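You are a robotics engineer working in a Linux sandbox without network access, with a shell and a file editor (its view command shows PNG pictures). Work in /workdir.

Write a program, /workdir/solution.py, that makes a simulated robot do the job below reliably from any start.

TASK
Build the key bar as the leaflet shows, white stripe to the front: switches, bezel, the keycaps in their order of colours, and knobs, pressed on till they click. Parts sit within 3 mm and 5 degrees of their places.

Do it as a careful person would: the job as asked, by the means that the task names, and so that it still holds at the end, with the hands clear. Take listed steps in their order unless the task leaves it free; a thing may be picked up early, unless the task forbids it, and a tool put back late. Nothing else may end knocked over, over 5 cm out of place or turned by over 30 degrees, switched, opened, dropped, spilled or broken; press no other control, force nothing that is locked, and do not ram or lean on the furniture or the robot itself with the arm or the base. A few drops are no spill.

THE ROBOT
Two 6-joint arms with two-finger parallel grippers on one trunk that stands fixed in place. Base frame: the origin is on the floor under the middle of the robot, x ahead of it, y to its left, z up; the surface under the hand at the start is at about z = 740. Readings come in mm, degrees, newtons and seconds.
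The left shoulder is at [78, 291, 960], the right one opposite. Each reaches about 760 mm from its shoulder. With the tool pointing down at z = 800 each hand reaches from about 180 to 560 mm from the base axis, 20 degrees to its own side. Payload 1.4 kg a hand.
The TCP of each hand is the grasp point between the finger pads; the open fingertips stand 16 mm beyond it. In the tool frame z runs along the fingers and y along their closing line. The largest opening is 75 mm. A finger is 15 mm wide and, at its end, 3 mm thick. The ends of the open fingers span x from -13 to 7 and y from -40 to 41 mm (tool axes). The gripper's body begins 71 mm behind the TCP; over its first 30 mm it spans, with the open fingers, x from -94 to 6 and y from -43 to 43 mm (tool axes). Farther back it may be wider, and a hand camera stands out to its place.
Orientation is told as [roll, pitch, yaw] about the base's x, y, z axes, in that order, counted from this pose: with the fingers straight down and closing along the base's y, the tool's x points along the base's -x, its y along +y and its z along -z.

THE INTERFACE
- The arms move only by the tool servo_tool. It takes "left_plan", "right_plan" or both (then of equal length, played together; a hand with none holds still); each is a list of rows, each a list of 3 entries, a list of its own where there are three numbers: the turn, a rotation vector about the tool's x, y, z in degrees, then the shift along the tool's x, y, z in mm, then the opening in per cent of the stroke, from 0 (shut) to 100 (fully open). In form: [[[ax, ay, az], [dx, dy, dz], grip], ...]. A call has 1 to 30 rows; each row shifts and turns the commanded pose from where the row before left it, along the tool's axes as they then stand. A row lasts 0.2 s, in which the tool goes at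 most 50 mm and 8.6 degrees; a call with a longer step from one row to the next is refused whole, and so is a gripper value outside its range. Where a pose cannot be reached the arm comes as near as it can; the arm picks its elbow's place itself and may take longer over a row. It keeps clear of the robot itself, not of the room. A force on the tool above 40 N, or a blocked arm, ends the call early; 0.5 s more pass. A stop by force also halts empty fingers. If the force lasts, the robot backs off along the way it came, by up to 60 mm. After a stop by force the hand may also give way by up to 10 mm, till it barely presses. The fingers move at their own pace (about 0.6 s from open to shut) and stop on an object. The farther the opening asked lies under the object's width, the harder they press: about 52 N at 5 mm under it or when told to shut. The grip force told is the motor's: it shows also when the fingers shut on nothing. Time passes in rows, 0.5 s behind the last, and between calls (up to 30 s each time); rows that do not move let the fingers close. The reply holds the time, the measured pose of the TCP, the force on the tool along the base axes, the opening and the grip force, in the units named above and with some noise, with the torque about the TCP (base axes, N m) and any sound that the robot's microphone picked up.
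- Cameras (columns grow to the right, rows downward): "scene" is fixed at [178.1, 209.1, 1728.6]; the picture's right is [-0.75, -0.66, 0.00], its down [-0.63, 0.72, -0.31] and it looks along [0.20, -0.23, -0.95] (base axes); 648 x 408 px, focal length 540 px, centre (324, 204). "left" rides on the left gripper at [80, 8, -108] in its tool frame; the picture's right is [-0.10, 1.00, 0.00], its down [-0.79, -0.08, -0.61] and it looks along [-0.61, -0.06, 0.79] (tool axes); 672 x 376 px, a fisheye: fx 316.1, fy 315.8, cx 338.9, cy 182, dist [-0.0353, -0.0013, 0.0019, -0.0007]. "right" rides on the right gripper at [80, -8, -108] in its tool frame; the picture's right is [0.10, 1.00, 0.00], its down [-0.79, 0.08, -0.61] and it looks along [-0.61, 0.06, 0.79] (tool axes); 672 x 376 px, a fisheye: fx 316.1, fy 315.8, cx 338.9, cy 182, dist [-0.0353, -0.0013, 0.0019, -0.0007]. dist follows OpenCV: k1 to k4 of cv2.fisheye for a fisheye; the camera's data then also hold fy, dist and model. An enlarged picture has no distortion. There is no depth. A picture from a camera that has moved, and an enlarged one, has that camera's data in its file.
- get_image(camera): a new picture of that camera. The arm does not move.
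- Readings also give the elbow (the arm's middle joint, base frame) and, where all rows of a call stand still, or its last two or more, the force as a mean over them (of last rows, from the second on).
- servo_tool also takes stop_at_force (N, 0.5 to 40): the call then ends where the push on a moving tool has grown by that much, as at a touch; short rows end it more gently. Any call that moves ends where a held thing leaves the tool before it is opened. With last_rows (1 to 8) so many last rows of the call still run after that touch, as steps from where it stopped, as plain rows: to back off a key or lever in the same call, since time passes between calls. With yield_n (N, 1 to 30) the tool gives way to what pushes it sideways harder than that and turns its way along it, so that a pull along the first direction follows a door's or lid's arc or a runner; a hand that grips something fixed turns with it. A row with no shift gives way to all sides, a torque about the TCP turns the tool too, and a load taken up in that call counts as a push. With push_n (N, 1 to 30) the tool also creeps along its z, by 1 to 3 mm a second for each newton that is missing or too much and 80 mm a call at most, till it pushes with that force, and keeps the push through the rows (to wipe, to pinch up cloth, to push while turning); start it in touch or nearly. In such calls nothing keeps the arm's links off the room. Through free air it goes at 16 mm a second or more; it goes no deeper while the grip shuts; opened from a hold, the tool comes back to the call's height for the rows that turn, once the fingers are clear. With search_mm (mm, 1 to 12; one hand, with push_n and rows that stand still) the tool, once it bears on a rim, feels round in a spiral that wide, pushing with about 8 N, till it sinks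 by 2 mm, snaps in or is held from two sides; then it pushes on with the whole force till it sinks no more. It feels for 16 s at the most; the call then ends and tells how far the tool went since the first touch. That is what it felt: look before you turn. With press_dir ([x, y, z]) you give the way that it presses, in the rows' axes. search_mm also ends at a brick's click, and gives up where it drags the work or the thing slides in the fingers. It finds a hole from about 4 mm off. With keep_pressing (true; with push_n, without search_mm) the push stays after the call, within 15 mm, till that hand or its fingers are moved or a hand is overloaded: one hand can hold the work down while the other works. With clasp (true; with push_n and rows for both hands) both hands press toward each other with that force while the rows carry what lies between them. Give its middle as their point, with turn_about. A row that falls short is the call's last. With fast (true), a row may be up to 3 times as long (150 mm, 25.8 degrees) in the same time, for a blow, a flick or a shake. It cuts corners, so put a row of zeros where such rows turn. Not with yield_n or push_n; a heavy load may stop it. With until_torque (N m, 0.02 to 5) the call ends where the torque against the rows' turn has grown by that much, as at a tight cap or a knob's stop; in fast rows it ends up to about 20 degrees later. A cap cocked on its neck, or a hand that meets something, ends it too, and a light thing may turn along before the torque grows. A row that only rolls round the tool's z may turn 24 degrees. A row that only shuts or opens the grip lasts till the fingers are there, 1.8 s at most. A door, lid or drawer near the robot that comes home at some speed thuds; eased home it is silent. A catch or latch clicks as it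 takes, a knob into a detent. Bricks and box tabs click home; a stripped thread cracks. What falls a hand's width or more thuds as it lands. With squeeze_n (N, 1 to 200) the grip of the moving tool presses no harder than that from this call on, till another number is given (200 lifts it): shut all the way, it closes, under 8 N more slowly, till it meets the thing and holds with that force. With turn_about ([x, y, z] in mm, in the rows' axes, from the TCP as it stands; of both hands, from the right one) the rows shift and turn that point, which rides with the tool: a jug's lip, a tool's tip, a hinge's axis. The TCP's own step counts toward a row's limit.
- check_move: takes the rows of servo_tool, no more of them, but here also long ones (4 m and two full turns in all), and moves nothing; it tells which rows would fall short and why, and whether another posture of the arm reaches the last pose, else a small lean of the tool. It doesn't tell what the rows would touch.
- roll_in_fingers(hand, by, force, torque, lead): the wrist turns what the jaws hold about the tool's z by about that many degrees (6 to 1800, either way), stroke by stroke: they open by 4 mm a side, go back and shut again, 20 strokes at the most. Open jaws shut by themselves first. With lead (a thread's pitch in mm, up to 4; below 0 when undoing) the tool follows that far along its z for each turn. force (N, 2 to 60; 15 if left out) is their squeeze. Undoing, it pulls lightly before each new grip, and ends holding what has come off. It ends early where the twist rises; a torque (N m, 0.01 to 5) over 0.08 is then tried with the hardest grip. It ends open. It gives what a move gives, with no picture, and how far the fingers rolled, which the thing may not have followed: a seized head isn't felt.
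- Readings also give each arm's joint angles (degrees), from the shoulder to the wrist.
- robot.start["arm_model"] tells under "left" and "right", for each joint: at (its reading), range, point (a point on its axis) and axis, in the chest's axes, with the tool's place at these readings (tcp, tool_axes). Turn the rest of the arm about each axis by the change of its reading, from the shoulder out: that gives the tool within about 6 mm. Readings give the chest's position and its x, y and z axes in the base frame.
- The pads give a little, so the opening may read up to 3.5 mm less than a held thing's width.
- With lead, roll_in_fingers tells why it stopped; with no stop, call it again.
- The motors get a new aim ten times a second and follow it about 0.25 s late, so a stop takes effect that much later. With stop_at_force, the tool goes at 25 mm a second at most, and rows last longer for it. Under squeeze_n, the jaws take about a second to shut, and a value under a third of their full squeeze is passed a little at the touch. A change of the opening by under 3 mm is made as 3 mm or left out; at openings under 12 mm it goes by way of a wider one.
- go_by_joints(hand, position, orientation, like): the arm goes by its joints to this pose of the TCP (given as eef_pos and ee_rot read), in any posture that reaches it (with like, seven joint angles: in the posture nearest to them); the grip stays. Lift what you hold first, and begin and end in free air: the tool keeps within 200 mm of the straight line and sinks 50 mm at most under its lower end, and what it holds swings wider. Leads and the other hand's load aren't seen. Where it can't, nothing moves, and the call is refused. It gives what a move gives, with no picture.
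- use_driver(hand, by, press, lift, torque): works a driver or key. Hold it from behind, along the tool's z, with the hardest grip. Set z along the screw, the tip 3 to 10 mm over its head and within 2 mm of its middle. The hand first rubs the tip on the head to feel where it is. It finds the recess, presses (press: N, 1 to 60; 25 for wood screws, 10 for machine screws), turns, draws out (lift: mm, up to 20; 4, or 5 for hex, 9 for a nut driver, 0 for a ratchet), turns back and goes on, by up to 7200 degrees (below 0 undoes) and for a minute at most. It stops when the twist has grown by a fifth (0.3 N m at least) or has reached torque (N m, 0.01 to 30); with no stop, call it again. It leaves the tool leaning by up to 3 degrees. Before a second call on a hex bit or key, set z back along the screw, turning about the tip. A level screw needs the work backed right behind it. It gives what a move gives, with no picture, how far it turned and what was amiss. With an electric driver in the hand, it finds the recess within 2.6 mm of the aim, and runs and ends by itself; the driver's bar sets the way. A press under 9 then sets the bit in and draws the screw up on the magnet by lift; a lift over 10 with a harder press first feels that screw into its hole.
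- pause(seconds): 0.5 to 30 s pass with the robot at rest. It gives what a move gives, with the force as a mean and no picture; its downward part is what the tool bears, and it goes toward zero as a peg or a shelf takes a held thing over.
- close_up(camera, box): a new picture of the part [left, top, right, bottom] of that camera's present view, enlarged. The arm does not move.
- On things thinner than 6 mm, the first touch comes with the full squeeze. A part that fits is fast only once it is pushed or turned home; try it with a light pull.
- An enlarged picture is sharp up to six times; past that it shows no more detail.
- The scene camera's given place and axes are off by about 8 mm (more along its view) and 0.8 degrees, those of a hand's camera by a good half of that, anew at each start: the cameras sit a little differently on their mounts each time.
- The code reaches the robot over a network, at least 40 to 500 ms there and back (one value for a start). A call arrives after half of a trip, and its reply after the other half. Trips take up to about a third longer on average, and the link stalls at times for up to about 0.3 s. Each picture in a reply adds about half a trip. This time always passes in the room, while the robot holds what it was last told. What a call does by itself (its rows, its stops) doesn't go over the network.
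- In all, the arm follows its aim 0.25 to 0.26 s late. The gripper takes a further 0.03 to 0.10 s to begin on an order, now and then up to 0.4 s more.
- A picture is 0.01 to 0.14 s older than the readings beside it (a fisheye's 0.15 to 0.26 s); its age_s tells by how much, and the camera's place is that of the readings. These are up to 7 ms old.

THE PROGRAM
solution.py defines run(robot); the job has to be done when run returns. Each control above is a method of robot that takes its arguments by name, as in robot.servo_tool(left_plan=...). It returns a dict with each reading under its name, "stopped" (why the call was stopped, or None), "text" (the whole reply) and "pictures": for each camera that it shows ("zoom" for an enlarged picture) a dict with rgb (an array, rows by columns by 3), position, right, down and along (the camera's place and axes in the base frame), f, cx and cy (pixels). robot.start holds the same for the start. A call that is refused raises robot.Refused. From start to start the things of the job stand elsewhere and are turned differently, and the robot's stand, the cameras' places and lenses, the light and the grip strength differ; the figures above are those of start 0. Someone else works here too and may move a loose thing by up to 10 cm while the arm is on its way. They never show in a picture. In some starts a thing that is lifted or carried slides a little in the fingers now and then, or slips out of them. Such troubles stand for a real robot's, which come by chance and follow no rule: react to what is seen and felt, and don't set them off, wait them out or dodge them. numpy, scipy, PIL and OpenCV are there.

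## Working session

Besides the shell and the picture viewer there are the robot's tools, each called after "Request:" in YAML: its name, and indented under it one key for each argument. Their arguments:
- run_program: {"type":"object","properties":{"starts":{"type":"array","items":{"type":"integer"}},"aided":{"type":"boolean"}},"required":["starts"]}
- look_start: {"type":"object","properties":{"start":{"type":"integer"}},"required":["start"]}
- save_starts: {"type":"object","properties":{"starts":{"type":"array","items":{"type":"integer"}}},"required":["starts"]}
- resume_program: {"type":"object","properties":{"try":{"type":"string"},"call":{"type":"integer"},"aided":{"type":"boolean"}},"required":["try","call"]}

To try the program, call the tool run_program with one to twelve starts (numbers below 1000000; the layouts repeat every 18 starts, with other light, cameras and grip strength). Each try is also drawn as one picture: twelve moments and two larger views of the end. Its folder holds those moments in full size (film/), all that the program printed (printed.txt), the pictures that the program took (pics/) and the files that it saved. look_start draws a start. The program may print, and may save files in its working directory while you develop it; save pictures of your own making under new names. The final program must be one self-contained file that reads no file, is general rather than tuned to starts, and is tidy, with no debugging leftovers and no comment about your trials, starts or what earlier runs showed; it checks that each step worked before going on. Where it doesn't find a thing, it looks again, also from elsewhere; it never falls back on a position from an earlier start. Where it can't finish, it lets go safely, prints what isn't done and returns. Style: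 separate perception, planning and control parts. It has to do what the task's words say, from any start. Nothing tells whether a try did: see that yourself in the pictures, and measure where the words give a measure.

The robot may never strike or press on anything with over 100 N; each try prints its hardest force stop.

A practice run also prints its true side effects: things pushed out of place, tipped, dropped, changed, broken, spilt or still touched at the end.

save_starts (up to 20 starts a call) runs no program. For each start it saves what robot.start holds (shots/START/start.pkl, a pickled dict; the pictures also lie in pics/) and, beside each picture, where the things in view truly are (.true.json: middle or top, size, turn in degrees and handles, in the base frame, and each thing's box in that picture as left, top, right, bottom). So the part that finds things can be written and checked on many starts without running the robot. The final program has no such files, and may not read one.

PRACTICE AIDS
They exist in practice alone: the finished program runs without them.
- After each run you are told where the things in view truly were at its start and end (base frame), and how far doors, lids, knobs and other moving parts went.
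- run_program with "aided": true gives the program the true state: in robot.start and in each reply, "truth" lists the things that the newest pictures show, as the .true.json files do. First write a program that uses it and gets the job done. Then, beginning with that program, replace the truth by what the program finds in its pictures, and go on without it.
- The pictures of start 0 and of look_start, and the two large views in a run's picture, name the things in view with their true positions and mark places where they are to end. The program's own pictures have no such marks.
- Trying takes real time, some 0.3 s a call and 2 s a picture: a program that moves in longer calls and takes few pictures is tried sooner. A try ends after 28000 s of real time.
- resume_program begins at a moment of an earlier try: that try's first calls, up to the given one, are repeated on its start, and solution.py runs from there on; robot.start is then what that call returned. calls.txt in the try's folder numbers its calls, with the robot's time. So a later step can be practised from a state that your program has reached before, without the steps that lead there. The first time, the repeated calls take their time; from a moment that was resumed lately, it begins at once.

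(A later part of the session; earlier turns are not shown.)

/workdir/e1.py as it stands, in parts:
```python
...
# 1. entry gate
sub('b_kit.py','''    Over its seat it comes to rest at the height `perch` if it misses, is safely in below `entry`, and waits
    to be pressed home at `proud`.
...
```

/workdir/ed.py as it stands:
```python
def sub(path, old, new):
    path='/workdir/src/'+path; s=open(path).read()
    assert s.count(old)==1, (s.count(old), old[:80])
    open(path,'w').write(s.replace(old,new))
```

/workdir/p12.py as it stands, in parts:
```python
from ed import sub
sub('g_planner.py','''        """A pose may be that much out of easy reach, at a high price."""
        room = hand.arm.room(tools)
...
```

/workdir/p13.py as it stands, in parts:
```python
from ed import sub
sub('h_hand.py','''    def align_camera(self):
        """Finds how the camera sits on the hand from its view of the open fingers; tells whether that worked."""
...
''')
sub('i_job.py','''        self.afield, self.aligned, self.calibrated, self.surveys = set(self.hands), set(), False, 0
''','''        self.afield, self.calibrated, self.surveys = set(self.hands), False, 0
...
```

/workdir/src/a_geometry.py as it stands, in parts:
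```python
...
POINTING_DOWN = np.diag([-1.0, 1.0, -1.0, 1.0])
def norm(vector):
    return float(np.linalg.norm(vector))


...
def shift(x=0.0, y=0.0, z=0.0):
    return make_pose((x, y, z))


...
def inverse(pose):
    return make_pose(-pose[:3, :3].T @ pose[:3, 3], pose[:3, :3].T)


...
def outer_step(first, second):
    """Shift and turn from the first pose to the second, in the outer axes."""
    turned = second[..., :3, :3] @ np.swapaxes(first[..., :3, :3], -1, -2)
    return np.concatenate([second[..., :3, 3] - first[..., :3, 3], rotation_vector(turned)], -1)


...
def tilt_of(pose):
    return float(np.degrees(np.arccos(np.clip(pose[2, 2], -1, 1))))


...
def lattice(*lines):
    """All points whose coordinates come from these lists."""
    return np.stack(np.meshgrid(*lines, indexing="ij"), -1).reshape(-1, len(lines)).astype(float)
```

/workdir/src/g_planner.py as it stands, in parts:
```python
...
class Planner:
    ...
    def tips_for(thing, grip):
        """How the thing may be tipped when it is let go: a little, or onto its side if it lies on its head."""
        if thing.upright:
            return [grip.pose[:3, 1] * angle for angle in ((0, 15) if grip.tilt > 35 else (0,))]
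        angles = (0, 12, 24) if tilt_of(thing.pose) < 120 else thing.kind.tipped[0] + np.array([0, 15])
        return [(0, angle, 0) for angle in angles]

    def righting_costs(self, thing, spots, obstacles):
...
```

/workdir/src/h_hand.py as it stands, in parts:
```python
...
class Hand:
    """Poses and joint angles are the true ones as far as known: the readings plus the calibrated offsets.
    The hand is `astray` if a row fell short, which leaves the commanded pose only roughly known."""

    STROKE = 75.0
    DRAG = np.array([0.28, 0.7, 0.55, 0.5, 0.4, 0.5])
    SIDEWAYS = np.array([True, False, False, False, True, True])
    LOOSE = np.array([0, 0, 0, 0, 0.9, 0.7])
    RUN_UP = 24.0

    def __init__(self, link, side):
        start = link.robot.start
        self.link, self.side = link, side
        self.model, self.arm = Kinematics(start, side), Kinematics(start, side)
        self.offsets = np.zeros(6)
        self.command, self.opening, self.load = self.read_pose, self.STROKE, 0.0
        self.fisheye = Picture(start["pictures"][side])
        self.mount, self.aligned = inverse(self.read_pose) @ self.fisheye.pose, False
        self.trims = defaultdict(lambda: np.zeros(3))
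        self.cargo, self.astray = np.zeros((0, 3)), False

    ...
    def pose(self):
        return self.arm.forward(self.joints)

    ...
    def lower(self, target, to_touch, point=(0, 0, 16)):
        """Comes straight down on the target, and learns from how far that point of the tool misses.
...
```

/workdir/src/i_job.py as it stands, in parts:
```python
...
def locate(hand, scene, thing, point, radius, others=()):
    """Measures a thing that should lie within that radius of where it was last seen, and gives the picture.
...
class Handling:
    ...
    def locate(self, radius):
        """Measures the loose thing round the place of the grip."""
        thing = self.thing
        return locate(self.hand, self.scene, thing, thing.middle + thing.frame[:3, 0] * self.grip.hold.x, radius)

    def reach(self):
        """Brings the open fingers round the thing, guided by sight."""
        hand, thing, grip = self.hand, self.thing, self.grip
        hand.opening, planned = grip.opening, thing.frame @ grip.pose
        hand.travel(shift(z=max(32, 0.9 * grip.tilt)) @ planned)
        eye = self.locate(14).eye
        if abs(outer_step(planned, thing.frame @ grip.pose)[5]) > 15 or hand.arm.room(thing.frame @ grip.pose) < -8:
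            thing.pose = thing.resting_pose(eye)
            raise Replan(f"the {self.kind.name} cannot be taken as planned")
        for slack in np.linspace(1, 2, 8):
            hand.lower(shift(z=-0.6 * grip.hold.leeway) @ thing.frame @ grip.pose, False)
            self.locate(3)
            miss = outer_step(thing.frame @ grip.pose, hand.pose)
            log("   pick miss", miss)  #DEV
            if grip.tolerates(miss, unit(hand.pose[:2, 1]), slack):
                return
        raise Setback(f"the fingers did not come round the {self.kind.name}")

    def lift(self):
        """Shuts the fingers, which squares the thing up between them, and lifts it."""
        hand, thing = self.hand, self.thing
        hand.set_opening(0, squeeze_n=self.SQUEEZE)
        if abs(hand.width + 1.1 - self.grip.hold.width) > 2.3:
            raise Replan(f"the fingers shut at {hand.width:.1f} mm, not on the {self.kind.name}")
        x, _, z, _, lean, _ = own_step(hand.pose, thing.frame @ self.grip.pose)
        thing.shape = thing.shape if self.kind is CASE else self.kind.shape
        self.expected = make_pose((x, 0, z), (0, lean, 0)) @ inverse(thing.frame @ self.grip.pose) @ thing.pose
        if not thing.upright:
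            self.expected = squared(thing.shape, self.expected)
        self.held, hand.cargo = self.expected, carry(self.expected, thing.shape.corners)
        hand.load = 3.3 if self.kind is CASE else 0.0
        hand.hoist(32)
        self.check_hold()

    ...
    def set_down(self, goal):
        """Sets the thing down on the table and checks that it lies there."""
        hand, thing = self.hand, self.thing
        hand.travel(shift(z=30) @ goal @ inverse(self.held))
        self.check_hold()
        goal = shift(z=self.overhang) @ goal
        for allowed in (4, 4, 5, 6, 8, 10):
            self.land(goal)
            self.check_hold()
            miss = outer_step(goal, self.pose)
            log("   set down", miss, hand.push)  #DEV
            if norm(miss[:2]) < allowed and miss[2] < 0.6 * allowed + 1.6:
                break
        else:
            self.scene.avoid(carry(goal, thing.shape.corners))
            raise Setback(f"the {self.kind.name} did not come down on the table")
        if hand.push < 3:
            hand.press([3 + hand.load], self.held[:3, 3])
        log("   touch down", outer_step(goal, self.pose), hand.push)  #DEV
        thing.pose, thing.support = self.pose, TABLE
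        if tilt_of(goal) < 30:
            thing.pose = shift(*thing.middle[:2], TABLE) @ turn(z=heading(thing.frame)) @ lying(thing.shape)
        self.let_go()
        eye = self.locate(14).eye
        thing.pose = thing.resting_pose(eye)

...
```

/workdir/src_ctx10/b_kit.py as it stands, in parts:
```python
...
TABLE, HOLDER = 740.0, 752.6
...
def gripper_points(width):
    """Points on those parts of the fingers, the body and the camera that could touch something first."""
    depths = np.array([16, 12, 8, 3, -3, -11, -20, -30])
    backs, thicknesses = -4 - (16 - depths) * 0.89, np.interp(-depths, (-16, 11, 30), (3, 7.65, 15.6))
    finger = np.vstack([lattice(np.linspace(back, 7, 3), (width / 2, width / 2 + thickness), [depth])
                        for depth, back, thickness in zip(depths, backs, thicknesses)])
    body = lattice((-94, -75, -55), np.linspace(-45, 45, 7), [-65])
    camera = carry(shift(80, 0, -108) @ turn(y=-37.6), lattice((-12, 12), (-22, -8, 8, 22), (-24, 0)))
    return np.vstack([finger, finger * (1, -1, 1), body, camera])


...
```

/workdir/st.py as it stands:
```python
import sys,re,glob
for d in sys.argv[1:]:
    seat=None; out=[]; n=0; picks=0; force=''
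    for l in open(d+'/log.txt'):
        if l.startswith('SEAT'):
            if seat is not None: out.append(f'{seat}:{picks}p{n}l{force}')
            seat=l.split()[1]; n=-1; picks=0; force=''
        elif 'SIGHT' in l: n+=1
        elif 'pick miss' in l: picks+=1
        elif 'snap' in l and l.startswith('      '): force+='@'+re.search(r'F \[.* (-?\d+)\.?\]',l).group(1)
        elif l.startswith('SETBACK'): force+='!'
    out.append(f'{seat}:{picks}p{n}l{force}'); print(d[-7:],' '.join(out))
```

```bash
cd /workdir && cp -r src src_ctx11 && cat > p14.py <<'E'
from ed import sub
sub('b_kit.py','''    body = lattice((-94, -75, -55), np.linspace(-45, 45, 7), [-65])
''','''    body = np.vstack([lattice([back], np.linspace(-45, 45, 7), [depth])
                      for back, depth in ((-58, -40), (-70, -50), (-82, -56), (-94, -57), (-94, -75))])
''')
sub('g_planner.py','''        if thing.upright:
            return [grip.pose[:3, 1] * angle for angle in ((0, 15) if grip.tilt > 35 else (0,))]
''','''        if thing.upright:
            tool = inverse(thing.pose) @ thing.frame @ grip.pose
            eased = tilt_of(tool @ POINTING_DOWN) > 35 and (abs(tool[0, 1]) > 0.5 or not thing.kind.long)
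            return [-np.sign(tool[2, 0]) * grip.pose[:3, 1] * angle for angle in ((0, 15) if eased else (0,))]
''')
sub('h_hand.py','''        self.trims = defaultdict(lambda: np.zeros(3))
''','''        self.trims, self.higher = defaultdict(lambda: np.zeros(3)), defaultdict(float)
''')
sub('h_hand.py','''    The hand is `astray` if a row fell short, which leaves the commanded pose only roughly known."""
''','''    The hand is `astray` if a row fell short, which leaves the commanded pose only roughly known.
    It takes a kind of part that much `higher` than sight tells as its earlier grips have shown to be needed."""
''')
sub('i_job.py','''            hand.lower(shift(z=-0.6 * grip.hold.leeway) @ thing.frame @ grip.pose, False)
            self.locate(3)
            miss = outer_step(thing.frame @ grip.pose, hand.pose)
''','''            hand.lower(shift(z=higher - 0.6 * grip.hold.leeway) @ thing.frame @ grip.pose, False)
            self.locate(3)
            miss = outer_step(shift(z=higher) @ thing.frame @ grip.pose, hand.pose)
''')
sub('i_job.py','''        hand, thing, grip = self.hand, self.thing, self.grip
        hand.opening, planned''','''        hand, thing, grip, higher = self.hand, self.thing, self.grip, self.hand.higher[self.kind]
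        hand.opening, planned''')
sub('i_job.py','''        """Shuts the fingers, which squares the thing up between them, and lifts it."""
''','''        """Shuts the fingers, which squares the thing up between them, and lifts it.
        In a holder, too wide a grip is on the holder's rim, and too narrow a one is over the part."""
''')
sub('i_job.py','''        if abs(hand.width + 1.1 - self.grip.hold.width) > 2.3:
            raise''','''        excess = hand.width + 1.1 - self.grip.hold.width
        if abs(excess) > 2.3:
            if thing.support == HOLDER and not self.kind.long:
                hand.higher[self.kind] = np.clip(hand.higher[self.kind] + 1.5 * np.sign(excess), -1.5, 3)
            raise''')
sub('i_job.py','''            if norm(miss[:2]) < allowed and miss[2] < 0.6 * allowed + 1.6:
                break
        else:
''','''            down = norm(miss[:2]) < allowed and miss[2] < 0.6 * allowed + 1.6
            if down or miss[2] > 8 and hand.push > 5 and not self.kind.long:
                break
        if not down:
''')
E
python3 p14.py; grep -n "support" src/e_things.py | head -40; for n in 5 7 9 13; do for d in runs/04*_start* runs/038_start*; do s=${d##*start}; if [ $((s%18)) = $n ]; then ls $d/*_scene.pkl 2>/dev/null | head -1; fi; done; done
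```

```text
11:    support: float
41:        """The pose in which it looks the same from the eye and rests on its support."""
43:        return settled(self.shape, pose, eye, self.support)
61:def settled(shape, pose, eye, support):
62:    """The pose slid along the line of sight till the shape rests at the support's height."""
64:    gap = carry(pose, shape.corners)[:, 2].min() - support
75:    return fit.support > 0.55 and fit.length > (200 if kind.long else 25)
80:    if kind.hue is None or fit.support > 0.85:
84:    log("   hue", kind.name, round(fit.support, 2), (agrees & shown).sum(), shown.sum())  #DEV
92:    heights = thing.support + np.array((-28, -14, 0, 14, 28) if kind.long else [0])
99:        if fit.support > 0.4:
112:        if best.support > (0.7 if leans and tilt_of(best.pose) < 7 else 0.78 if askew else 0.85):
114:        support = TABLE if kind is CASE else patch.support
115:        shape = shape_of_bar if kind is CASE else kind.shape if leans or kind.long else kind.shape_on(support)
116:        fit = try_as(picture, patch, Thing(kind, shape, patch.pose, support), leans, blockers)
117:        if convincing(fit, kind) and fit.merit > best.merit * (1.15 if askew else 1) and fit.support > 0.62 * askew:
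119:            thing, best = Thing(kind, shape, fit.pose, support), fit
120:    log("   seen", patch.pose[:2, 3], patch.support, patch.kinds[0].name, "->", thing and thing.kind.name, round(best.support, 2), round(best.length), round(tilt_of(best.pose)))  #DEV
121:    shot("seen", picture, [(thing.shape, best.pose)] if thing else [(Shape().add_line(rectangle(*patch.size, 0), UP), patch.pose)], blockers, best.support < 0.7, patch=patch)  #DEV
149:        if fit.support < 0.7:
174:    if fit.support < 0.75:
207:    case = base.pose if base.support > 0.5 else case
213:    log("   inspect", seat.kind.name, outer_step(seat.pose, inverse(case) @ fit.pose), round(fit.support, 2), round(fit.length), "bar", round(base.support, 2))  #DEV
215:    return miss.height if fit.support > 0.56 and (miss.aside < 2 or across_sight < 2 and not seat.kind.long) else None
223:    if steady.support < 0.55:
225:    if steady.support > 0.8:
230:    credible = slid.support > 0.6 or norm((slid.pose - steady.pose)[:3, 3]) < 6
249:        return self.fit.support ** 3 * self.picture.scale_at(self.thing.middle)
322:        thing.support = level if bottom < level + doubt else bottom
324:            thing.shape = kind.shape_on(thing.support)
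349:        if thing.support < bar.pose[2, 3] - 6 and unhidden(eye, thing.middle[None], [(bar.shape, bar.pose)])[0]:
353:        seated = min(beside, default=np.inf) < (8 if thing.upright or sighting.fit.support < 0.75 else 0)
354:        return thing.bottom > bar.pose[2, 3] - 6 and sighting.fit.support > 0.7 and not seated
360:            *(thing.corners for thing in self.loose if thing.kind is BEZEL and thing.support == HOLDER))
runs/043_start23/086_scene.pkl
runs/047_start41/098_scene.pkl
runs/044_start25/080_scene.pkl
runs/047_start43/083_scene.pkl
runs/038_start7/085_scene.pkl
runs/040_start27/097_scene.pkl
runs/040_start45/106_scene.pkl
runs/040_start9/112_scene.pkl
runs/041_start27/101_scene.pkl
runs/041_start45/105_scene.pkl
runs/041_start9/109_scene.pkl
runs/042_start27/097_scene.pkl
runs/043_start27/098_scene.pkl
runs/038_start9/111_scene.pkl
runs/044_start31/090_scene.pkl
runs/047_start31/088_scene.pkl
runs/047_start49/091_scene.pkl
runs/038_start13/090_scene.pkl
```

```bash
cd /workdir && (python3 plan_test.py runs/047_start41/098_scene.pkl runs/047_start43/083_scene.pkl > /tmp/a.txt 2>&1 & python3 plan_test.py runs/043_start27/098_scene.pkl runs/047_start49/091_scene.pkl > /tmp/b.txt 2>&1; wait); cat /tmp/a.txt /tmp/b.txt | grep -v "LAST" | sed 's/  */ /g' | cut -c1-190
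```

```text
runs/047_start41/098_scene.pkl
work spot [410. 30. 760.] yaw -90.0 tilt 0.0 28.7 stay inf
 t 4.8
 red keycap [378.19 -78.32 740. ] yaw -100.9 tilt 0.0 left x 0 tilt 10 roll 38.0 cost 4.6 stage [424. 196. 740.] yaw -90.0 tilt 0.0
 yellow keycap [394.62 -29.74 740. ] yaw 24.1 tilt 0.0 left x 0 tilt 0 roll 64.0 cost 3.9 stage [490. 108. 740.] yaw 60.0 tilt 0.0
 case [531.36 12.51 760. ] yaw -107.8 tilt 0.0 right x 0 tilt 30 roll -38.0 cost 4.9 stage [424. 42. 760.] yaw -90.0 tilt 0.0
 switch [521.54 148.57 747.84] yaw -103.1 tilt 78.1 left x 0 tilt 30 roll 91.0 cost 6.2 stage [423.85 283.46 745.81] yaw 75.0 tilt 12.0
 bezel [669.93 189.62 752.6 ] yaw -98.1 tilt 0.0 left x -80.3 tilt 40 roll -4.0 cost 7.1 stage [512. 306. 740.] yaw 0.0 tilt 0.0
 knob [642.76 -73.21 740. ] yaw -156.9 tilt 0.0 right x 0 tilt 40 roll 12.0 cost 5.0 stage [512. -90. 740.] yaw -60.0 tilt 0.0
 t 16.0
runs/047_start43/083_scene.pkl
work spot [319.17 239.05 760. ] yaw -90.3 tilt 0.0 15.0 stay 15.0
 t 5.4
 switch [391.51 249.98 748.31] yaw 131.6 tilt 93.6 left x 0 tilt -20 roll -64.0 cost 7.0 stage [401.05 195.45 746.76] yaw 30.0 tilt 24.0
 orange keycap [562.85 -29.28 740. ] yaw -171.5 tilt 0.0 right x 0 tilt 30 roll 19.0 cost 4.7 stage [490. 86. 740.] yaw -135.0 tilt 0.0
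 yellow keycap [513.74 -39.62 740. ] yaw -154.8 tilt 0.0 right x 0 tilt 20 roll 5.0 cost 4.1 stage [424. -24. 740.] yaw 135.0 tilt 0.0
 green keycap [529.06 26.24 740. ] yaw -34.1 tilt 0.0 left x 0 tilt 20 roll -3.0 cost 4.0 stage [490. 64. 740.] yaw -30.0 tilt 0.0
 white keycap [ 444.97 -153.56 740. ] yaw -17.4 tilt 0.0 right x 0 tilt 0 roll 35.0 cost 3.4 stage [380. -68. 740.] yaw -45.0 tilt 0.0
 knob [643.97 -82.88 740. ] yaw -163.7 tilt 0.0 right x 0 tilt 40 roll 4.0 cost 5.3 stage [468. 20. 740.] yaw -120.0 tilt 0.0
 t 20.0
runs/043_start27/098_scene.pkl
work spot [400. -90. 760.] yaw -90.0 tilt 0.0 33.7 stay inf
 t 4.8
 blue keycap [412.21 -92.99 740. ] yaw -74.8 tilt 0.0 right x 0 tilt 0 roll 14.0 cost 3.5 stage [ 534. -156. 740.] yaw -165.0 tilt 0.0
 case [ 686.58 -261.66 760. ] yaw 92.6 tilt 0.0 right x -80.0 tilt 40 roll -5.0 cost 10.6 stage [446. 130. 760.] yaw 60.0 tilt 0.0
 switch [536.01 24.65 752.3 ] yaw -81.9 tilt 0.0 left x 0 tilt 30 roll -51.0 cost 4.9 stage [490. -68. 744.6] yaw -60.0 tilt 0.0
 switch [542.29 -12.19 752.3 ] yaw -82.3 tilt 0.0 right x 0 tilt 30 roll 23.0 cost 4.9 stage [490. -68. 744.6] yaw -60.0 tilt 0.0
 switch [472.67 -10.12 748.18] yaw 19.8 tilt 93.9 left x 0 tilt 48 roll 24.0 cost 6.8 stage [380.4 64.4 745.81] yaw -135.0 tilt 12.0
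 bezel [738.53 19.1 752.6 ] yaw -95.7 tilt 0.0 left x -80.3 tilt 57 roll 8.0 cost 18.6 stage [555.66 129.41 746.21] yaw -30.0 tilt 15.0
 t 15.3
runs/047_start49/091_scene.pkl
work spot [390. 10. 760.] yaw -90.0 tilt 0.0 25.3 stay inf
 t 4.0
 blue keycap [340.99 -5.59 740. ] yaw -83.9 tilt 0.0 right x 0 tilt 0 roll 37.0 cost 3.5 stage [ 358. -156. 740.] yaw -75.0 tilt 0.0
 switch [404.52 216.45 748.4 ] yaw 47.2 tilt 94.7 left x 0 tilt -20 roll -62.0 cost 7.5 stage [401.22 174.78 746.76] yaw -45.0 tilt 24.0
 bezel [605.3 143.2 752.6] yaw -67.8 tilt 0.0 left x -80.3 tilt 20 roll 31.0 cost 4.8 stage [490. 108. 740.] yaw -90.0 tilt 0.0
 knob [563.27 -65.13 740. ] yaw -125.3 tilt 0.0 right x 0 tilt 30 roll 46.0 cost 4.7 stage [490. 64. 740.] yaw -30.0 tilt 0.0
SETBACK the next knob was not found
```

```bash
cd /workdir && grep -n "knob\|SETBACK" runs/047_start49/log.txt | cut -c1-150 | head -60; python3 st.py runs/047_start* | cut -c1-220
```

```text
52:   seen [585.5 -80.5] 740.0 switch -> knob 0.8 131 2
75:   seen [591.5  -82.75] 740.0 switch -> knob 0.79 128 2
83:   seen [591.07 -84.07] 740.0 switch -> knob 0.81 126 2
142:   seen [584.15 -59.05] 740.0 switch -> knob 0.84 133 3
158:   seen [593. -64.] 740.0 switch -> knob 0.85 135 3
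168:   seen [593.38 -57.62] 740.0 switch -> knob 0.88 137 3
242:   bottom knob [562.98 -65.45 748.52] 740.5 740.8
243:   bottom knob [561.2  -65.15 749.7 ] 741.7 740.8
245:   bottom knob [561.89 -66.69 751.  ] 743.0 740.8
247:   bottom knob [563.87 -65.95 750.93] 742.9 740.8
249:   bottom knob [561.97 -63.54 751.05] 743.0 740.8
251:   bottom knob [557.12 -63.48 750.37] 742.3 740.7
270:THING knob [563.27 -65.13 740.  ] yaw -125.3 tilt 0.0 740.0
285:   seen [653.  -71.5] 740.0 switch -> knob 0.85 136 0
297:   seen [657.2 -70.9] 740.0 switch -> knob 0.82 134 1
384:   bottom knob [562.98 -65.45 748.52] 740.5 740.8
385:   bottom knob [561.2  -65.15 749.7 ] 741.7 740.8
387:   bottom knob [649.28 -72.27 749.59] 741.6 741.6
388:   bottom knob [561.89 -66.69 751.  ] 743.0 740.8
390:   bottom knob [563.87 -65.95 750.93] 742.9 740.8
392:   bottom knob [561.97 -63.54 751.05] 743.0 740.8
394:   bottom knob [557.12 -63.48 750.37] 742.3 740.7
396:   bottom knob [647.52 -76.07 753.24] 745.2 741.5
416:THING knob [563.27 -65.13 740.  ] yaw -125.3 tilt 0.0 740.0
417:THING knob [650.68 -72.03 740.  ] yaw -179.7 tilt 0.0 740.0
1176:   inspect knob [ 0.23 -0.1   2.7   0.11  0.04 -0.07] 0.03 3 bar 0.78
1179:SEAT 13 knob 718.9
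1182:TAKE knob [563.27 -65.13 740.  ] yaw -125.3 tilt 0.0 right x 0 tilt 30 joints [ 29.37  66.3   57.18  37.59 112.08  45.67]
1184:   located knob [-4.19  3.14 -0.07 -0.04 -0.25  0.  ] 0.83 137
1188:   located knob [ 0.63 -0.91  0.32  0.07 -0.1   0.  ] 0.82 121
1193:   located knob [-0.08  0.03 -0.07 -0.04 -0.01 -0.  ] 0.81 119
1198:   located knob [-0.54 -0.32 -0.14 -0.07  0.01 -0.  ] 0.81 117
1219:   located knob [ 0.85  0.59  1.83  0.38 -0.18  0.  ] 0.8 133
1223:TAKE knob [492.54  64.43 740.  ] yaw -30.5 tilt 0.0 left x 0 tilt 0 joints [ 33.95  64.37  57.98  58.43  89.7  -86.51]
1225:   located knob [-0.76 -6.7   0.76 -0.04  0.06  0.  ] 0.88 133
1229:   located knob [ 0.86  0.86  0.76 -0.19 -0.53  0.  ] 0.83 129
1266:   inspect knob [-0.33 -0.2   0.19 -0.26 -1.01  0.09] 0.81 123 bar 0.82
1268:SEAT 14 knob 792.8
1271:TAKE knob [650.68 -72.03 740.  ] yaw -179.7 tilt 0.0 right x 0 tilt 48 joints [ 25.38  68.58  62.54   5.29 108.18  17.55]
1273:   located knob [-3.59  3.79  0.81  0.36 -0.84 -0.  ] 0.8 118
1277:   located knob [-0.25 -2.05  0.15 -0.01 -0.71 -0.  ] 0.66 87
1282:   located knob [-0.23 -0.74 -0.02  0.01 -0.69 -0.  ] 0.66 87
1287:   located knob [ 0.26  0.04  0.   -0.03 -0.7  -0.  ] 0.64 84
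1308:   located knob [ 0.92  0.3   2.49  0.5  -0.74 -0.  ] 0.77 109
1311:TAKE knob [ 541.4  -154.53  740.  ] yaw -165.1 tilt 0.0 right x 0 tilt 0 joints [12.4  67.85 53.29 60.41 90.12 87.52]
1313:   located knob [-8.26 -2.57 -1.05  0.22  0.07 -0.  ] 0.93 141
1317:   located knob [-1.03  1.51  0.34 -0.01  0.08  0.  ] 0.89 138
1322:   located knob [-0.2   0.66 -0.1   0.06  0.12 -0.  ] 0.85 133
1327:   located knob [-0.12 -0.2  -0.29 -0.07 -0.15 -0.  ] 0.85 132
1356:   inspect knob [-0.09 -0.2   0.11 -0.26 -0.13 -0.28] 0.83 126 bar 0.84
1401:   inspect knob [-0.24 -0.12 -0.01 -0.74  0.01 -0.09] 0.89 132 bar 0.85
1408:   inspect knob [-0.07 -0.23  0.14 -0.49 -0.32 -0.53] 0.87 130 bar 0.76
start31 0:1p3l@11 1:1p2l@11 2:1p3l@12 3:1p1l@13 4:1p3l@12 5:4p1l@12 6:3p2l 7:2p1l@18 8:3p2l@18 9:2p1l@15 10:1p1l@25 11:1p1l@19 12:1p1l@24 13:4p1l@20 14:3p1l@18
start35 0:1p3l@12 1:2p4l@12 2:1p2l@15 3:2p2l@5 4:3p1l@2 5:1p3l@5 6:3p2l 7:2p1l@14 8:1p1l@19 9:1p1l@16 10:1p1l@19 11:2p1l@13 12:1p1l@17 13:3p2l@13 14:1p4l@12
start38 0:3p2l@12 1:1p2l@12 2:1p2l@12 3:1p1l@12 4:1p2l@12 5:1p3l@14 6:3p3l 7:1p3l@12 8:3p2l@24 9:1p1l@13 10:2p1l@19 11:1p1l@19 12:3p1l@14 13:3p2l@14 14:4p2l@19
start41 0:1p3l@12 1:1p2l@12 2:2p2l@12 3:1p3l@12 4:1p2l@8 5:3p-1l! 5:3p3l@9 6:2p3l 7:1p1l@25 8:2p2l@11 9:1p-1l! 9:1p2l@19 10:0p-1l! 10:3p3l@20 11:1p3l@18 12:2p1l@18 13:2p4l@12 14:5p2l@19
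start42 0:1p3l@14 1:1p1l@14 2:2p2l@13 3:1p1l@13 4:3p4l@7 5:3p1l@6 6:3p5l 7:1p1l@20 8:1p2l@19 9:2p2l@13 10:1p1l@18 11:1p1l@18 12:3p2l@13 13:6p2l@25 14:4p4l@19
start43 0:1p1l@12 1:2p2l@13 2:1p1l@10 3:1p1l@13 4:1p1l@8 5:2p2l@12 6:3p2l 7:1p1l@16 8:5p1l@10 9:0p-1l! 9:2p2l@17 10:5p1l@19 11:3p1l@17 12:5p2l@13 13:2p1l@24 14:3p3l@16
start46 0:1p2l@14 1:1p1l@6 2:2p6l@8 3:3p-1l! 3:2p3l@14 4:2p2l@8 5:4p-1l! 5:5p-1l! 5:3p-1l! 5:1p-1l! 5:1p3l@12 6:4p2l 7:1p2l@15 8:2p2l@17 9:1p2l@17 10:0p-1l! 10:3p2l@18 11:1p1l@17 12:2p1l@20 13:6p1l@20 14:5p2l@20
start48 0:3p6l@16 1:1p3l@11 2:1p3l@10 3:0p-1l! 3:2p4l@8 4:5p4l@3 5:0p-1l! 5:4p3l@11 6:3p2l 7:3p2l@23 8:0p-1l! 8:0p-1l! 8:8p-1l! 8:8p-1l! 8:8p-1l!
start49 0:1p2l@13 1:1p1l@11 2:1p2l@11 3:1p4l@12 4:1p2l@12 5:3p6l@12 6:2p3l 7:1p1l@19 8:1p2l@19 9:2p1l@18 10:1p1l@12 11:1p1l@24 12:2p1l@25 13:4p2l@26 14:6p1l@18
start50 0:1p3l@8 1:1p4l@13 2:1p2l@14 3:3p1l@13 4:1p2l@14 5:1p2l@12 6:1p2l 7:2p1l@20 8:2p1l@18 9:1p3l@18 10:1p1l@13 11:2p1l@12 12:2p2l@19 13:1p1l@5 14:0p-1l! 14:2p1l@25
```

```bash
cd /workdir && cat src/e_things.py
```

```text
# ======================================================================================
# Perception: recognising things, and measuring them from near
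# ======================================================================================

@dataclass(eq=False)
class Thing:
    """A part that lies loose, or the case with what has been fitted to it."""
    kind: Kind
    shape: Shape
    pose: np.ndarray
    support: float

    @property
    def upright(self):
        return self.kind.long or tilt_of(self.pose) < 25

    @property
    def propped(self):
        return self.kind.long and tilt_of(self.pose) > 7

    @property
    def middle(self):
        return carry(self.pose, self.shape.middle)

    @property
    def corners(self):
        return carry(self.pose, self.shape.corners)

    @property
    def bottom(self):
        return self.corners[:, 2].min()

    @property
    def frame(self):
        """The frame for its grips: level with the thing's own y, at its origin or, if it is tipped,
        under its middle. A propped thing's leans with it."""
        position = self.pose[:3, 3] if self.upright else (*self.middle[:2], self.bottom)
        return self.pose if self.propped else make_pose(position, (0, 0, bearing(self.pose[:3, 1]) - 90))

    def resting_pose(self, eye):
        """The pose in which it looks the same from the eye and rests on its support."""
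        pose = levelled(self.pose) if self.upright and not self.propped else self.pose
        return settled(self.shape, pose, eye, self.support)

    @property
    def holds(self):
        """A thing that does not lie level is gripped wherever the fingers get at it, to be set down anew."""
        if self.propped:
            return [replace(hold, heights=(np.interp(share, (0, 1), hold.heights), hold.heights[1]), final=False,
                            play=play, cost=hold.cost + 2 * share + 20 / play)
                    for hold in self.kind.holds for share in (0, 0.35) for play in (12, 21)]
        if self.upright:
            return self.kind.holds
        top, width, length = np.ptp(self.corners[:, 2]), self.kind.holds[0].width, np.ptp(self.shape.corners[:, 2])
        bands = [(2.5, 13), (top - 7.5, top)]
        across = [Hold(0, (0, 180), width, band, False, cost=index) for index, band in enumerate(bands)]
        endwise = [Hold(0, (90, 270), length, band, False, cost=2 + index) for index, band in enumerate(bands)]
        return across[:1 if self.kind.round else 2] + endwise * (abs(tilt_of(self.pose) - 90) < 20)


def settled(shape, pose, eye, support):
    """The pose slid along the line of sight till the shape rests at the support's height."""
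    ray = carry(pose, shape.middle) - eye
    gap = carry(pose, shape.corners)[:, 2].min() - support
    return shift(*(-ray * gap / ray[2])) @ pose


def spun_level(kind, pose):
    """Of the poses in which a tipped thing looks the same, the one whose y lies most level."""
    spins = [pose @ turn(z=angle) for angle in range(0, 360, 1 if kind.round else kind.period)]
    return pose if kind.long or not 20 < tilt_of(pose) < 170 else min(spins, key=lambda spun: spun[2, 0])


def convincing(fit, kind):
    return fit.support > 0.55 and fit.length > (200 if kind.long else 25)


def vetted(picture, fit, kind, points, blockers):
    """A middling fit of a part of one hue counts only if the picture shows that hue at these points."""
    if kind.hue is None or fit.support > 0.85:
        return fit
    masks = hue_masks(tints(sample(picture.rgb, picture.project(points)[None]))[0, :, :2] - TAN)
    agrees, shown = masks[kind.hue] | (kind.hue == "grey") & masks["mat"], unhidden(picture.eye, points, blockers)
    log("   hue", kind.name, round(fit.support, 2), (agrees & shown).sum(), shown.sum())  #DEV
    return fit if (agrees & shown).sum() >= 0.3 * shown.sum() else Fit(fit.pose)


def try_as(picture, patch, thing, leans, blockers):
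    """Fits the thing to the patch, upright or in any of these leans; a long one's height is in doubt, too."""
    shape, kind = thing.shape, thing.kind
    yaws = (-5, 0, 5) if kind.long else range(0, 360 if leans else kind.period, 20 if len(leans) > 3 else 15)
    heights = thing.support + np.array((-28, -14, 0, 14, 28) if kind.long else [0])
    guesses = [settled(shape, patch.pose @ turn(z=yaw) @ lean @ shift(*-shape.middle), picture.eye, height)
               for lean in leans or [turn()] for yaw in yaws for height in heights]
    prior = prior_of((20, 20, 10), (8, 8, 10) if leans else (3, 3, 10))
    count = 3 + 3 * kind.long + min(len(leans), 4)
    fit = search_shape(picture, shape, guesses, prior, blockers, 21 if kind.long else 9, count)
    for reach in (4, 1) if kind.long else (1,):
        if fit.support > 0.4:
            fit = better(fit_shape(picture, shape, fit.pose, prior, blockers, reach), fit, 1.05)
    return fit


def recognise(picture, patch, shape_of_bar, blockers, disturbed):
    """The thing that explains the patch best, with its fit. Upright things are tried first, then tipped
    ones, and if things may have been disturbed, those that lie askew; these have to fit clearly better."""
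    trials = ([(kind, [], False) for kind in patch.kinds]
              + [(kind, [turn(y=tip) for tip in kind.tipped], False) for kind in patch.kinds if kind.tipped]
              + [(kind, kind.askew, True) for kind in patch.kinds if disturbed])
    thing, best = None, Fit(patch.pose)
    for kind, leans, askew in trials:
        if best.support > (0.7 if leans and tilt_of(best.pose) < 7 else 0.78 if askew else 0.85):
            break
        support = TABLE if kind is CASE else patch.support
        shape = shape_of_bar if kind is CASE else kind.shape if leans or kind.long else kind.shape_on(support)
        fit = try_as(picture, patch, Thing(kind, shape, patch.pose, support), leans, blockers)
        if convincing(fit, kind) and fit.merit > best.merit * (1.15 if askew else 1) and fit.support > 0.62 * askew:
            fit.pose = spun_level(kind, fit.pose)
            thing, best = Thing(kind, shape, fit.pose, support), fit
    log("   seen", patch.pose[:2, 3], patch.support, patch.kinds[0].name, "->", thing and thing.kind.name, round(best.support, 2), round(best.length), round(tilt_of(best.pose)))  #DEV
    shot("seen", picture, [(thing.shape, best.pose)] if thing else [(Shape().add_line(rectangle(*patch.size, 0), UP), patch.pose)], blockers, best.support < 0.7, patch=patch)  #DEV
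    return thing and (thing, best)


def stripe_evidence(picture, case, blockers):
    """Up to 1 if the stripe is where this pose of the case has it, down to -1 if it is on the other side."""
    eye = carry(inverse(case), picture.eye)
    side = np.sign(eye[1])
    points = carry(case, lattice((-10.2, -3.5), [side * BAR_WIDTH / 2], np.arange(-45, 46, 3))[:, ::-1])
    pixels = picture.project(points)
    shown = (picture.contains(pixels) & unhidden(picture.eye, points, blockers)).reshape(2, -1).all(0)
    slant = (abs(eye[1]) - BAR_WIDTH / 2) / norm(eye)
    if slant < 0.27 or slant * picture.scale_at(case[:3, 3]) < 0.45 or shown.mean() < 0.5:
        return 0.0
    stripe, above = sample(picture.colours(), pixels.reshape(2, -1, 2))[:, shown, 0]
    log("   stripe", side, round(slant, 2), np.median(stripe), np.median(above), slant * picture.scale_at(case[:3, 3]))  #DEV
    return float(-side * np.interp(np.median(stripe / np.maximum(above, 1)), (1.01, 1.05, 1.15, 1.28), (-1, 0, 0, 1)))


def find_again(picture, thing, blockers, radius):
    """Fits a thing that should lie within that radius of where it was last seen.
    The bar looks much the same a key farther on; that is believed only if it fits clearly better."""
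    kind = thing.kind
    turning = radius >= 5 and not (kind.round and thing.upright)
    guesses = swivelled(thing.pose, np.array([-1, 0, 1] if turning else [0]) * (radius / 4 if kind.long else 10))
    lean = 0.7 if thing.upright and not thing.propped else 4
    fit = Fit(thing.pose)
    for lifts, height, count in (([0], 1.2, 3), ((-4, -2, 0, 2, 4), 6, 9)):
        if fit.support < 0.7:
            lifted = [shift(z=lift) @ guess for guess in guesses for lift in lifts]
            prior = prior_of((radius, radius, height), (lean, lean, 1 + radius / 2))
            prior += kind.round * prior_of((np.inf,) * 3, (np.inf, np.inf, 0.05), thing.pose)
            fit = better(fit, search_shape(picture, thing.shape, lifted, prior, blockers, radius, count), 1.1)
    if kind is CASE and radius >= 5:
        rivals = [search_shape(picture, thing.shape, [fit.pose @ shift(PITCH * keys)], prior, blockers, 3, 1)
                  for keys in (-2, -1, 1, 2)]
        log("   rivals", np.array([rival.merit / max(fit.merit, 1) for rival in rivals]))  #DEV
        fit = better(fit, max(rivals, key=lambda rival: rival.merit), 1.3)
    return vetted(picture, fit, kind, carry(fit.pose, kind.shape.middle + lattice(*[(-4, 0, 4)] * 3)), blockers)


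def believed(thing, fitted, eye, point):
    """The fitted pose; but a thing that is seen edge-on shows only the direction to that point of it,
    and keeps its distance and its turn."""
    if eye[2] > thing.corners[:, 2].max() + 20:
        return fitted
    ray = unit(carry(fitted @ inverse(thing.pose), point) - eye)
    return shift(*(eye + ray * norm(point - eye) - point)) @ thing.pose


def follow_bar(picture, shape, pose, blockers):
    """Fits the bar in a near picture, taken a small move after the last."""
    fit = fit_shape(picture, shape, pose, prior_of((1.2, 1.2, 0.6), (0.4, 0.4, 0.7)), blockers, 2.5)
    if fit.support < 0.75:
        prior = prior_of((4, 3, 1.2), (0.5, 0.5, 1))
        fit = better(fit, search_shape(picture, shape, [pose], prior, blockers, 7, 5), 1.1)
    return fit


def squared(shape, held):
    """The pose of a held shape once the fingers have turned its nearest axis into their closing line."""
    axis = max(held[:3, :3].T, key=lambda axis: abs(axis[1]))
    across = np.cross(axis * np.sign(axis[1]), (0, 1, 0))
    middle = carry(held, shape.middle)
    return make_pose(middle, unit(across) * np.degrees(np.arcsin(norm(across)))) @ shift(*-middle) @ held


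@dataclass
class Miss:
    """How far a part is from its place on the bar: level in all, across the bar, and above."""
    aside: float
    across: float
    height: float


def miss_of(kind, place, pose):
    """The miss of a part at this pose in the bar's frame; of a long one, at its worse end."""
    points = lattice(SHAFTS if kind.long else [0], [0], [0])
    misses = carry(pose, points) - carry(place, points)
    return Miss(np.linalg.norm(misses[:, :2], axis=1).max(), np.abs(misses[:, 1]).max(), misses[:, 2].max())


def height_on_seat(picture, seat, rest, case, blockers):
    """How high over the seat its part lies, or None if it is not there; `rest` is the bar's shape without it."""
    shape = seat.shape
    base = fit_shape(picture, rest, case, prior_of((2, 2, 1), (0.7, 0.7, 1)), blockers + [(shape, case @ seat.pose)], 2.5)
    case = base.pose if base.support > 0.5 else case
    place = case @ seat.pose
    fit = fit_shape(picture, shape, place, prior_of((0.5, 0.5, 2), (1, 1, 2)), blockers + [(rest, case)])
    fit = vetted(picture, fit, seat.kind, carry(place, lattice((-2, 0, 2), (-2, 0, 2), [0])), blockers)
    miss = miss_of(seat.kind, seat.pose, inverse(case) @ fit.pose)
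    across_sight = norm(np.cross((fit.pose - place)[:3, 3], unit(place[:3, 3] - picture.eye)))
    log("   inspect", seat.kind.name, outer_step(seat.pose, inverse(case) @ fit.pose), round(fit.support, 2), round(fit.length), "bar", round(base.support, 2))  #DEV
    shot("inspect", picture, [(shape, fit.pose), (rest, base.pose)], blockers)  #DEV
    return miss.height if fit.support > 0.56 and (miss.aside < 2 or across_sight < 2 and not seat.kind.long) else None


def find_in_hand(picture, shape, tool, held, blockers):
    """Fits a held part; tells also whether it has slid away from where it was held.
    In the hand's shadow its colour may not show."""
    prior = prior_of((0.25, 0.25, 0.25), (0.7, 0.7, 1.5), tool)
    steady = fit_shape(picture, shape, tool @ held, prior, blockers, 1.0)
    if steady.support < 0.55:
        steady = better(steady, fit_shape(picture, shape.uncued(), tool @ held, prior, blockers, 1.0), 2.0)
    if steady.support > 0.8:
        return steady, False
    ways = [tool[:3, 2]] + [-UP] * bool(tool[2, 2] > -0.97)
    guesses = [shift(*way * slide) @ tool @ held for way in ways for slide in range(-4, 15, 2)]
    slid = search_shape(picture, shape, guesses, prior_of((1, 0.3, 1.5), (0.7, 3, 1.5), tool), blockers, 2.5, 5)
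    credible = slid.support > 0.6 or norm((slid.pose - steady.pose)[:3, 3]) < 6
    return (slid, True) if credible and slid.merit > 1.3 * steady.merit + 3 else (steady, False)


# ======================================================================================
# Perception: the scene as a whole
# ======================================================================================

@dataclass(eq=False)
class Sighting:
    """A thing as one view shows it; `seen` is its pose in the tool's frame."""
    thing: Thing
    fit: Fit
    seen: np.ndarray
    stripe: float
    picture: Picture

    @property
    def rank(self):
        return self.fit.support ** 3 * self.picture.scale_at(self.thing.middle)

    def doubt(self, long, small):
        """The covariance of an error along the line of sight, as that share of the distance."""
        along = (self.thing.middle - self.picture.eye) * (long if self.thing.kind.long else small)
        return np.outer(along, along)

    def bottom_by(self, sightings):
        """The height of the thing's lowest corner, by where the lines of sight to it cross."""
        thing = self.thing
        same = [other for other in sightings
                if other.thing.kind is thing.kind and norm(other.thing.middle - thing.middle) < 25]
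        weights = [np.linalg.inv(4 * np.eye(3) + other.doubt(0.005, 0.03)) for other in same]
        middle = np.linalg.solve(sum(weights), sum(weight @ other.thing.middle for weight, other in zip(weights, same)))
        return thing.bottom + middle[2] - thing.middle[2]


@dataclass(eq=False)
class View:
    """A hand camera's whole picture with the things recognised in it."""
    hand: object
    read_joints: np.ndarray
    picture: Picture
    gripper: Shape
    sightings: list = field(default_factory=list)

    def top_view(self):
        """Places the picture and its things by the hand's present calibration."""
        tool = self.hand.arm.forward(self.read_joints + self.hand.offsets)
        self.picture.pose = tool @ self.hand.mount
        for sighting in self.sightings:
            sighting.thing.pose = tool @ sighting.seen
        return TopView(self.picture, [(self.gripper, tool)])


class Scene:
    """The case (`bar`), the loose parts, the heights of all else, and the mat's free ground.

    `stripe` tells how sure it is that the case's stripe is where its pose has it.
    """

    def __init__(self, views, seats):
        """The seats are those that hold their parts."""
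        masks, edges = False, []
        for view in views:
            top = view.top_view()
            masks |= np.array([top.seen, top.masks["mat"], top.masks["pink"], top.paper, top.foreign])
            edges.append(top.front_edge())
        seen, mat, pink, paper, foreign = masks
        holders = footprint(*(GRID[part] for part in regions(smoothed(smoothed(pink & ~mat, 0, 6), 34, 20), 1000)))
        sightings = sorted((sighting for view in views for sighting in view.sightings), key=lambda found: -found.rank)
        for sighting, bottom in [(sighting, sighting.bottom_by(sightings)) for sighting in sightings]:
            log("   bottom", sighting.thing.kind.name, sighting.thing.middle, round(sighting.thing.bottom, 1), round(bottom, 1))  #DEV
            self.put_down(sighting.thing, sighting.picture.eye, bottom, holders)
        self.bar, self.stripe = self.turned_by_stripe([found for found in sightings if found.thing.kind is CASE])
        self.loose = []
        for sighting in sightings:
            if self.is_new(sighting, seats) and not (foreign | paper)[cells_of(sighting.thing.middle)]:
                self.loose.append(sighting.thing)
        self.fixtures = self.fixture_heights(seen & ~mat, holders, paper)
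        self.ground = smoothed(seen, 30, 0) & ~grown(foreign, 10) & (GRID[..., 0] > self.front_edge(edges) + 5)

    @staticmethod
    def put_down(thing, eye, bottom, holders):
        """Moves a sighted thing along the line of sight onto the table, a holder, or whatever else it lies on."""
        kind = thing.kind
        if thing.upright and not kind.long:
            inside = [holders[cells_of(carry(settled(kind.shape, thing.pose, eye, height), kind.shape.middle))]
                      for height in (TABLE, HOLDER)]
            level, doubt = HOLDER if any(inside) else TABLE, 15
        else:
            on_holder = kind is BEZEL and not thing.propped and bottom > (TABLE + HOLDER) / 2
            level, doubt = HOLDER if on_holder else TABLE, 9 if kind.long else 5
        thing.support = level if bottom < level + doubt else bottom
        if thing.upright and kind is not CASE:
            thing.shape = kind.shape_on(thing.support)
        thing.pose = thing.resting_pose(eye)

    @staticmethod
    def turned_by_stripe(sightings):
        """The best sighting of the case, turned as the stripe tells, and how clearly it does."""
        if not sightings:
            return None, 0.0
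        bar = sightings[0].thing
        along = bar.pose[:3, 0]
        evidence = sum(sighting.stripe * np.sign(sighting.thing.pose[:3, 0] @ along) for sighting in sightings)
        bar.pose = bar.pose @ turn(z=180 * (evidence < 0))
        return bar, abs(evidence)

    def is_new(self, sighting, seats):
        """Whether this is a loose part that has not been listed yet. Over the bar, a part has to lie
        on top of it, and is not loose if it stands on a seat."""
        thing, bar, eye = sighting.thing, self.bar, sighting.picture.eye
        wanted = any(seat.kind is thing.kind for seat in SEATS if seat not in seats)
        listed = any(other.kind is thing.kind not in (SWITCH, KNOB) or norm(other.middle[:2] - thing.middle[:2]) < 15
                     for other in self.loose)
        if listed or not wanted:
            return False
        if bar is None or bar.propped:
            return True
        if thing.support < bar.pose[2, 3] - 6 and unhidden(eye, thing.middle[None], [(bar.shape, bar.pose)])[0]:
            return True
        ray = unit(thing.middle - eye)
        beside = [norm(np.cross(carry(bar.pose @ seat.pose, seat.kind.shape.middle) - eye, ray)) for seat in seats]
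        seated = min(beside, default=np.inf) < (8 if thing.upright or sighting.fit.support < 0.75 else 0)
        return thing.bottom > bar.pose[2, 3] - 6 and sighting.fit.support > 0.7 and not seated

    def fixture_heights(self, not_mat, holders, paper):
        """The heights of the holders with their low borders, of the leaflet, and of what is not known."""
        things = footprint(*(thing.corners for thing in self.things))
        high = ~grown(~holders, 8) | footprint(
            *(thing.corners for thing in self.loose if thing.kind is BEZEL and thing.support == HOLDER))
        unknown = smoothed(not_mat & ~grown(things | holders, 20), 0, 10)
        paper = paper & ~things
        return np.select([paper, unknown, high, holders],
                         [TABLE + 15 + 2 * distances_to(~paper), TABLE + 18, HOLDER - 0.6, TABLE + 4],
                         TABLE).astype(np.float32)

    @property
    def things(self):
        return self.loose + ([self.bar] if self.bar else [])

    def front_edge(self, edges):
        """Where the table begins; if that does not show clearly, at the nearest of the things."""
        clearness, edge = max(edges, key=lambda found: found[0])
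        middles = np.array([thing.middle for thing in self.things] + [GRID[-1, 0]])
        log("   edge", round(clearness, 2), np.mean(edge))  #DEV
        if clearness < 0.05 or (middles[:, 0] < edge[cells_of(middles)[1]] - 10).any():
            return middles[:, 0].min() - 10
        return edge

    def note_seat(self, seat, height=None):
        """Notes that no part lies loose on the seat or, with a height, that its part does, that high over it."""
        place, shape = self.bar.pose @ seat.pose, seat.shape
        self.loose = [thing for thing in self.loose if thing.kind is not seat.kind
                      or norm((thing.middle - carry(place, shape.middle))[:2]) > 12]
        if height is not None:
            pose = shift(z=max(height, 0)) @ place
            self.loose.append(Thing(seat.kind, shape, pose, carry(pose, shape.corners)[:, 2].min()))

    def avoid(self, points):
        """Notes that something unknown lies under these points."""
        self.fixtures = np.maximum(self.fixtures, footprint(points) * np.float32(TABLE + 18))

    def heights(self, without=()):
        """The height at each cell, with these things left out."""
        heights = self.fixtures.copy()
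        for thing in set(self.things) - set(without):
            for vertices, _ in thing.shape.solids:
                corners = carry(thing.pose, vertices)
                heights = np.maximum(heights, footprint(corners) * np.float32(corners[:, 2].max()))
        return heights

    def room_on_mat(self, without, edge_bonus):
        """How far each cell is from the nearest obstacle; the mat's edge may be that much nearer."""
        room = np.minimum(distances_to(self.heights(without) > TABLE + 1), distances_to(~self.ground) + edge_bonus)
        return room * self.ground
```

```bash
cd /workdir && cat build.py; python3 build.py final && awk 'length>120{print FILENAME": "FNR": "length": "$0}' solution.py; python3 -m pyflakes solution.py 2>&1 | head; wc -l solution.py; sed -n 1,60p solution.py
```

```text
import sys,glob
text='\n\n'.join(open(f).read().strip('\n')+'\n' for f in sorted(glob.glob('/workdir/src/*.py')))
if 'final' in sys.argv: text=''.join(l for l in text.splitlines(True) if not l.rstrip().endswith('#DEV'))
else:
    text+='\n\n'+open('/workdir/devhooks.py').read()
    for a in sys.argv[1:]: text+='\n'+open(a).read()
open('/workdir/solution.py','w').write(text); compile(text,'solution.py','exec'); print(len(text.splitlines()),'lines')
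2430 lines
solution.py: 992: 122:     base = fit_shape(picture, rest, case, prior_of((2, 2, 1), (0.7, 0.7, 1)), blockers + [(shape, case @ seat.pose)], 2.5)
solution.py: 1333: 123:         mark = self.marks.setdefault(kind, settled(thing.shape, levelled(thing.pose), sighting.picture.eye, thing.support))
solution.py: 1500: 124:                         key=lambda other: np.linalg.norm(other.corners - thing.middle, axis=1).min() - 50 * other.kind.long)
solution.py: 1646: 129:         cases = level_poses(*(np.arange(line[0], line[-1], 10) for line in self.SPOTS), [STRIPE_TO_FRONT]) @ shift(z=CASE_HEIGHT)
solution.py: 1656: 125:         costs = np.r_[costs, 0 if faces_front(bar.pose) else np.inf] + sum(self.fitting_costs(cases, seat) for seat in seats)
solution.py: 2381: 121:                     grip = replace(handling.grip, pose=inverse(thing.frame) @ shift(z=handling.overhang + 1) @ hand.pose)
python3.13: No module named pyflakes
2430 solution.py
"""Builds the key bar: six switches, the bezel, six keycaps in their order of colours, and two knobs.

Perception finds the parts by their colour and fits their known edges to the hand cameras' pictures.
Planning chooses where the case is to lie, and for each part a hand, a grip and, if need be, a place
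to set it down and take it anew. Control lands each part on its seat by sight and presses it home.
"""
from collections import defaultdict
from contextlib import suppress
from dataclasses import dataclass, field, replace

import cv2
import numpy as np
from scipy.optimize import least_squares
from scipy.spatial import ConvexHull
from scipy.spatial.transform import Rotation


class Setback(Exception):
    """A step did not work; it may be tried again."""


class Bump(Setback):
    """The arm was stopped by force, or fell short."""


class Replan(Setback):
    """A thing lies otherwise than was planned for, but it is known where."""


# ======================================================================================
# Geometry (mm and degrees; a pose is a 4 x 4 matrix)
# ======================================================================================

UP = np.array([0.0, 0.0, 1.0])
POINTING_DOWN = np.diag([-1.0, 1.0, -1.0, 1.0])


def norm(vector):
    return float(np.linalg.norm(vector))


def unit(vector):
    return np.asarray(vector, float) / max(norm(vector), 1e-12)


def wrapped(angle, period=360.0):
    return (angle + period / 2) % period - period / 2


def bearing(vector):
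    return float(np.degrees(np.arctan2(vector[1], vector[0])))


def rotation(vector):
    """The rotation matrix of a rotation vector."""
    return cv2.Rodrigues(np.radians(np.asarray(vector, float)))[0]


def rotation_vector(matrix):
    return Rotation.from_matrix(matrix[..., :3, :3]).as_rotvec(degrees=True)
```

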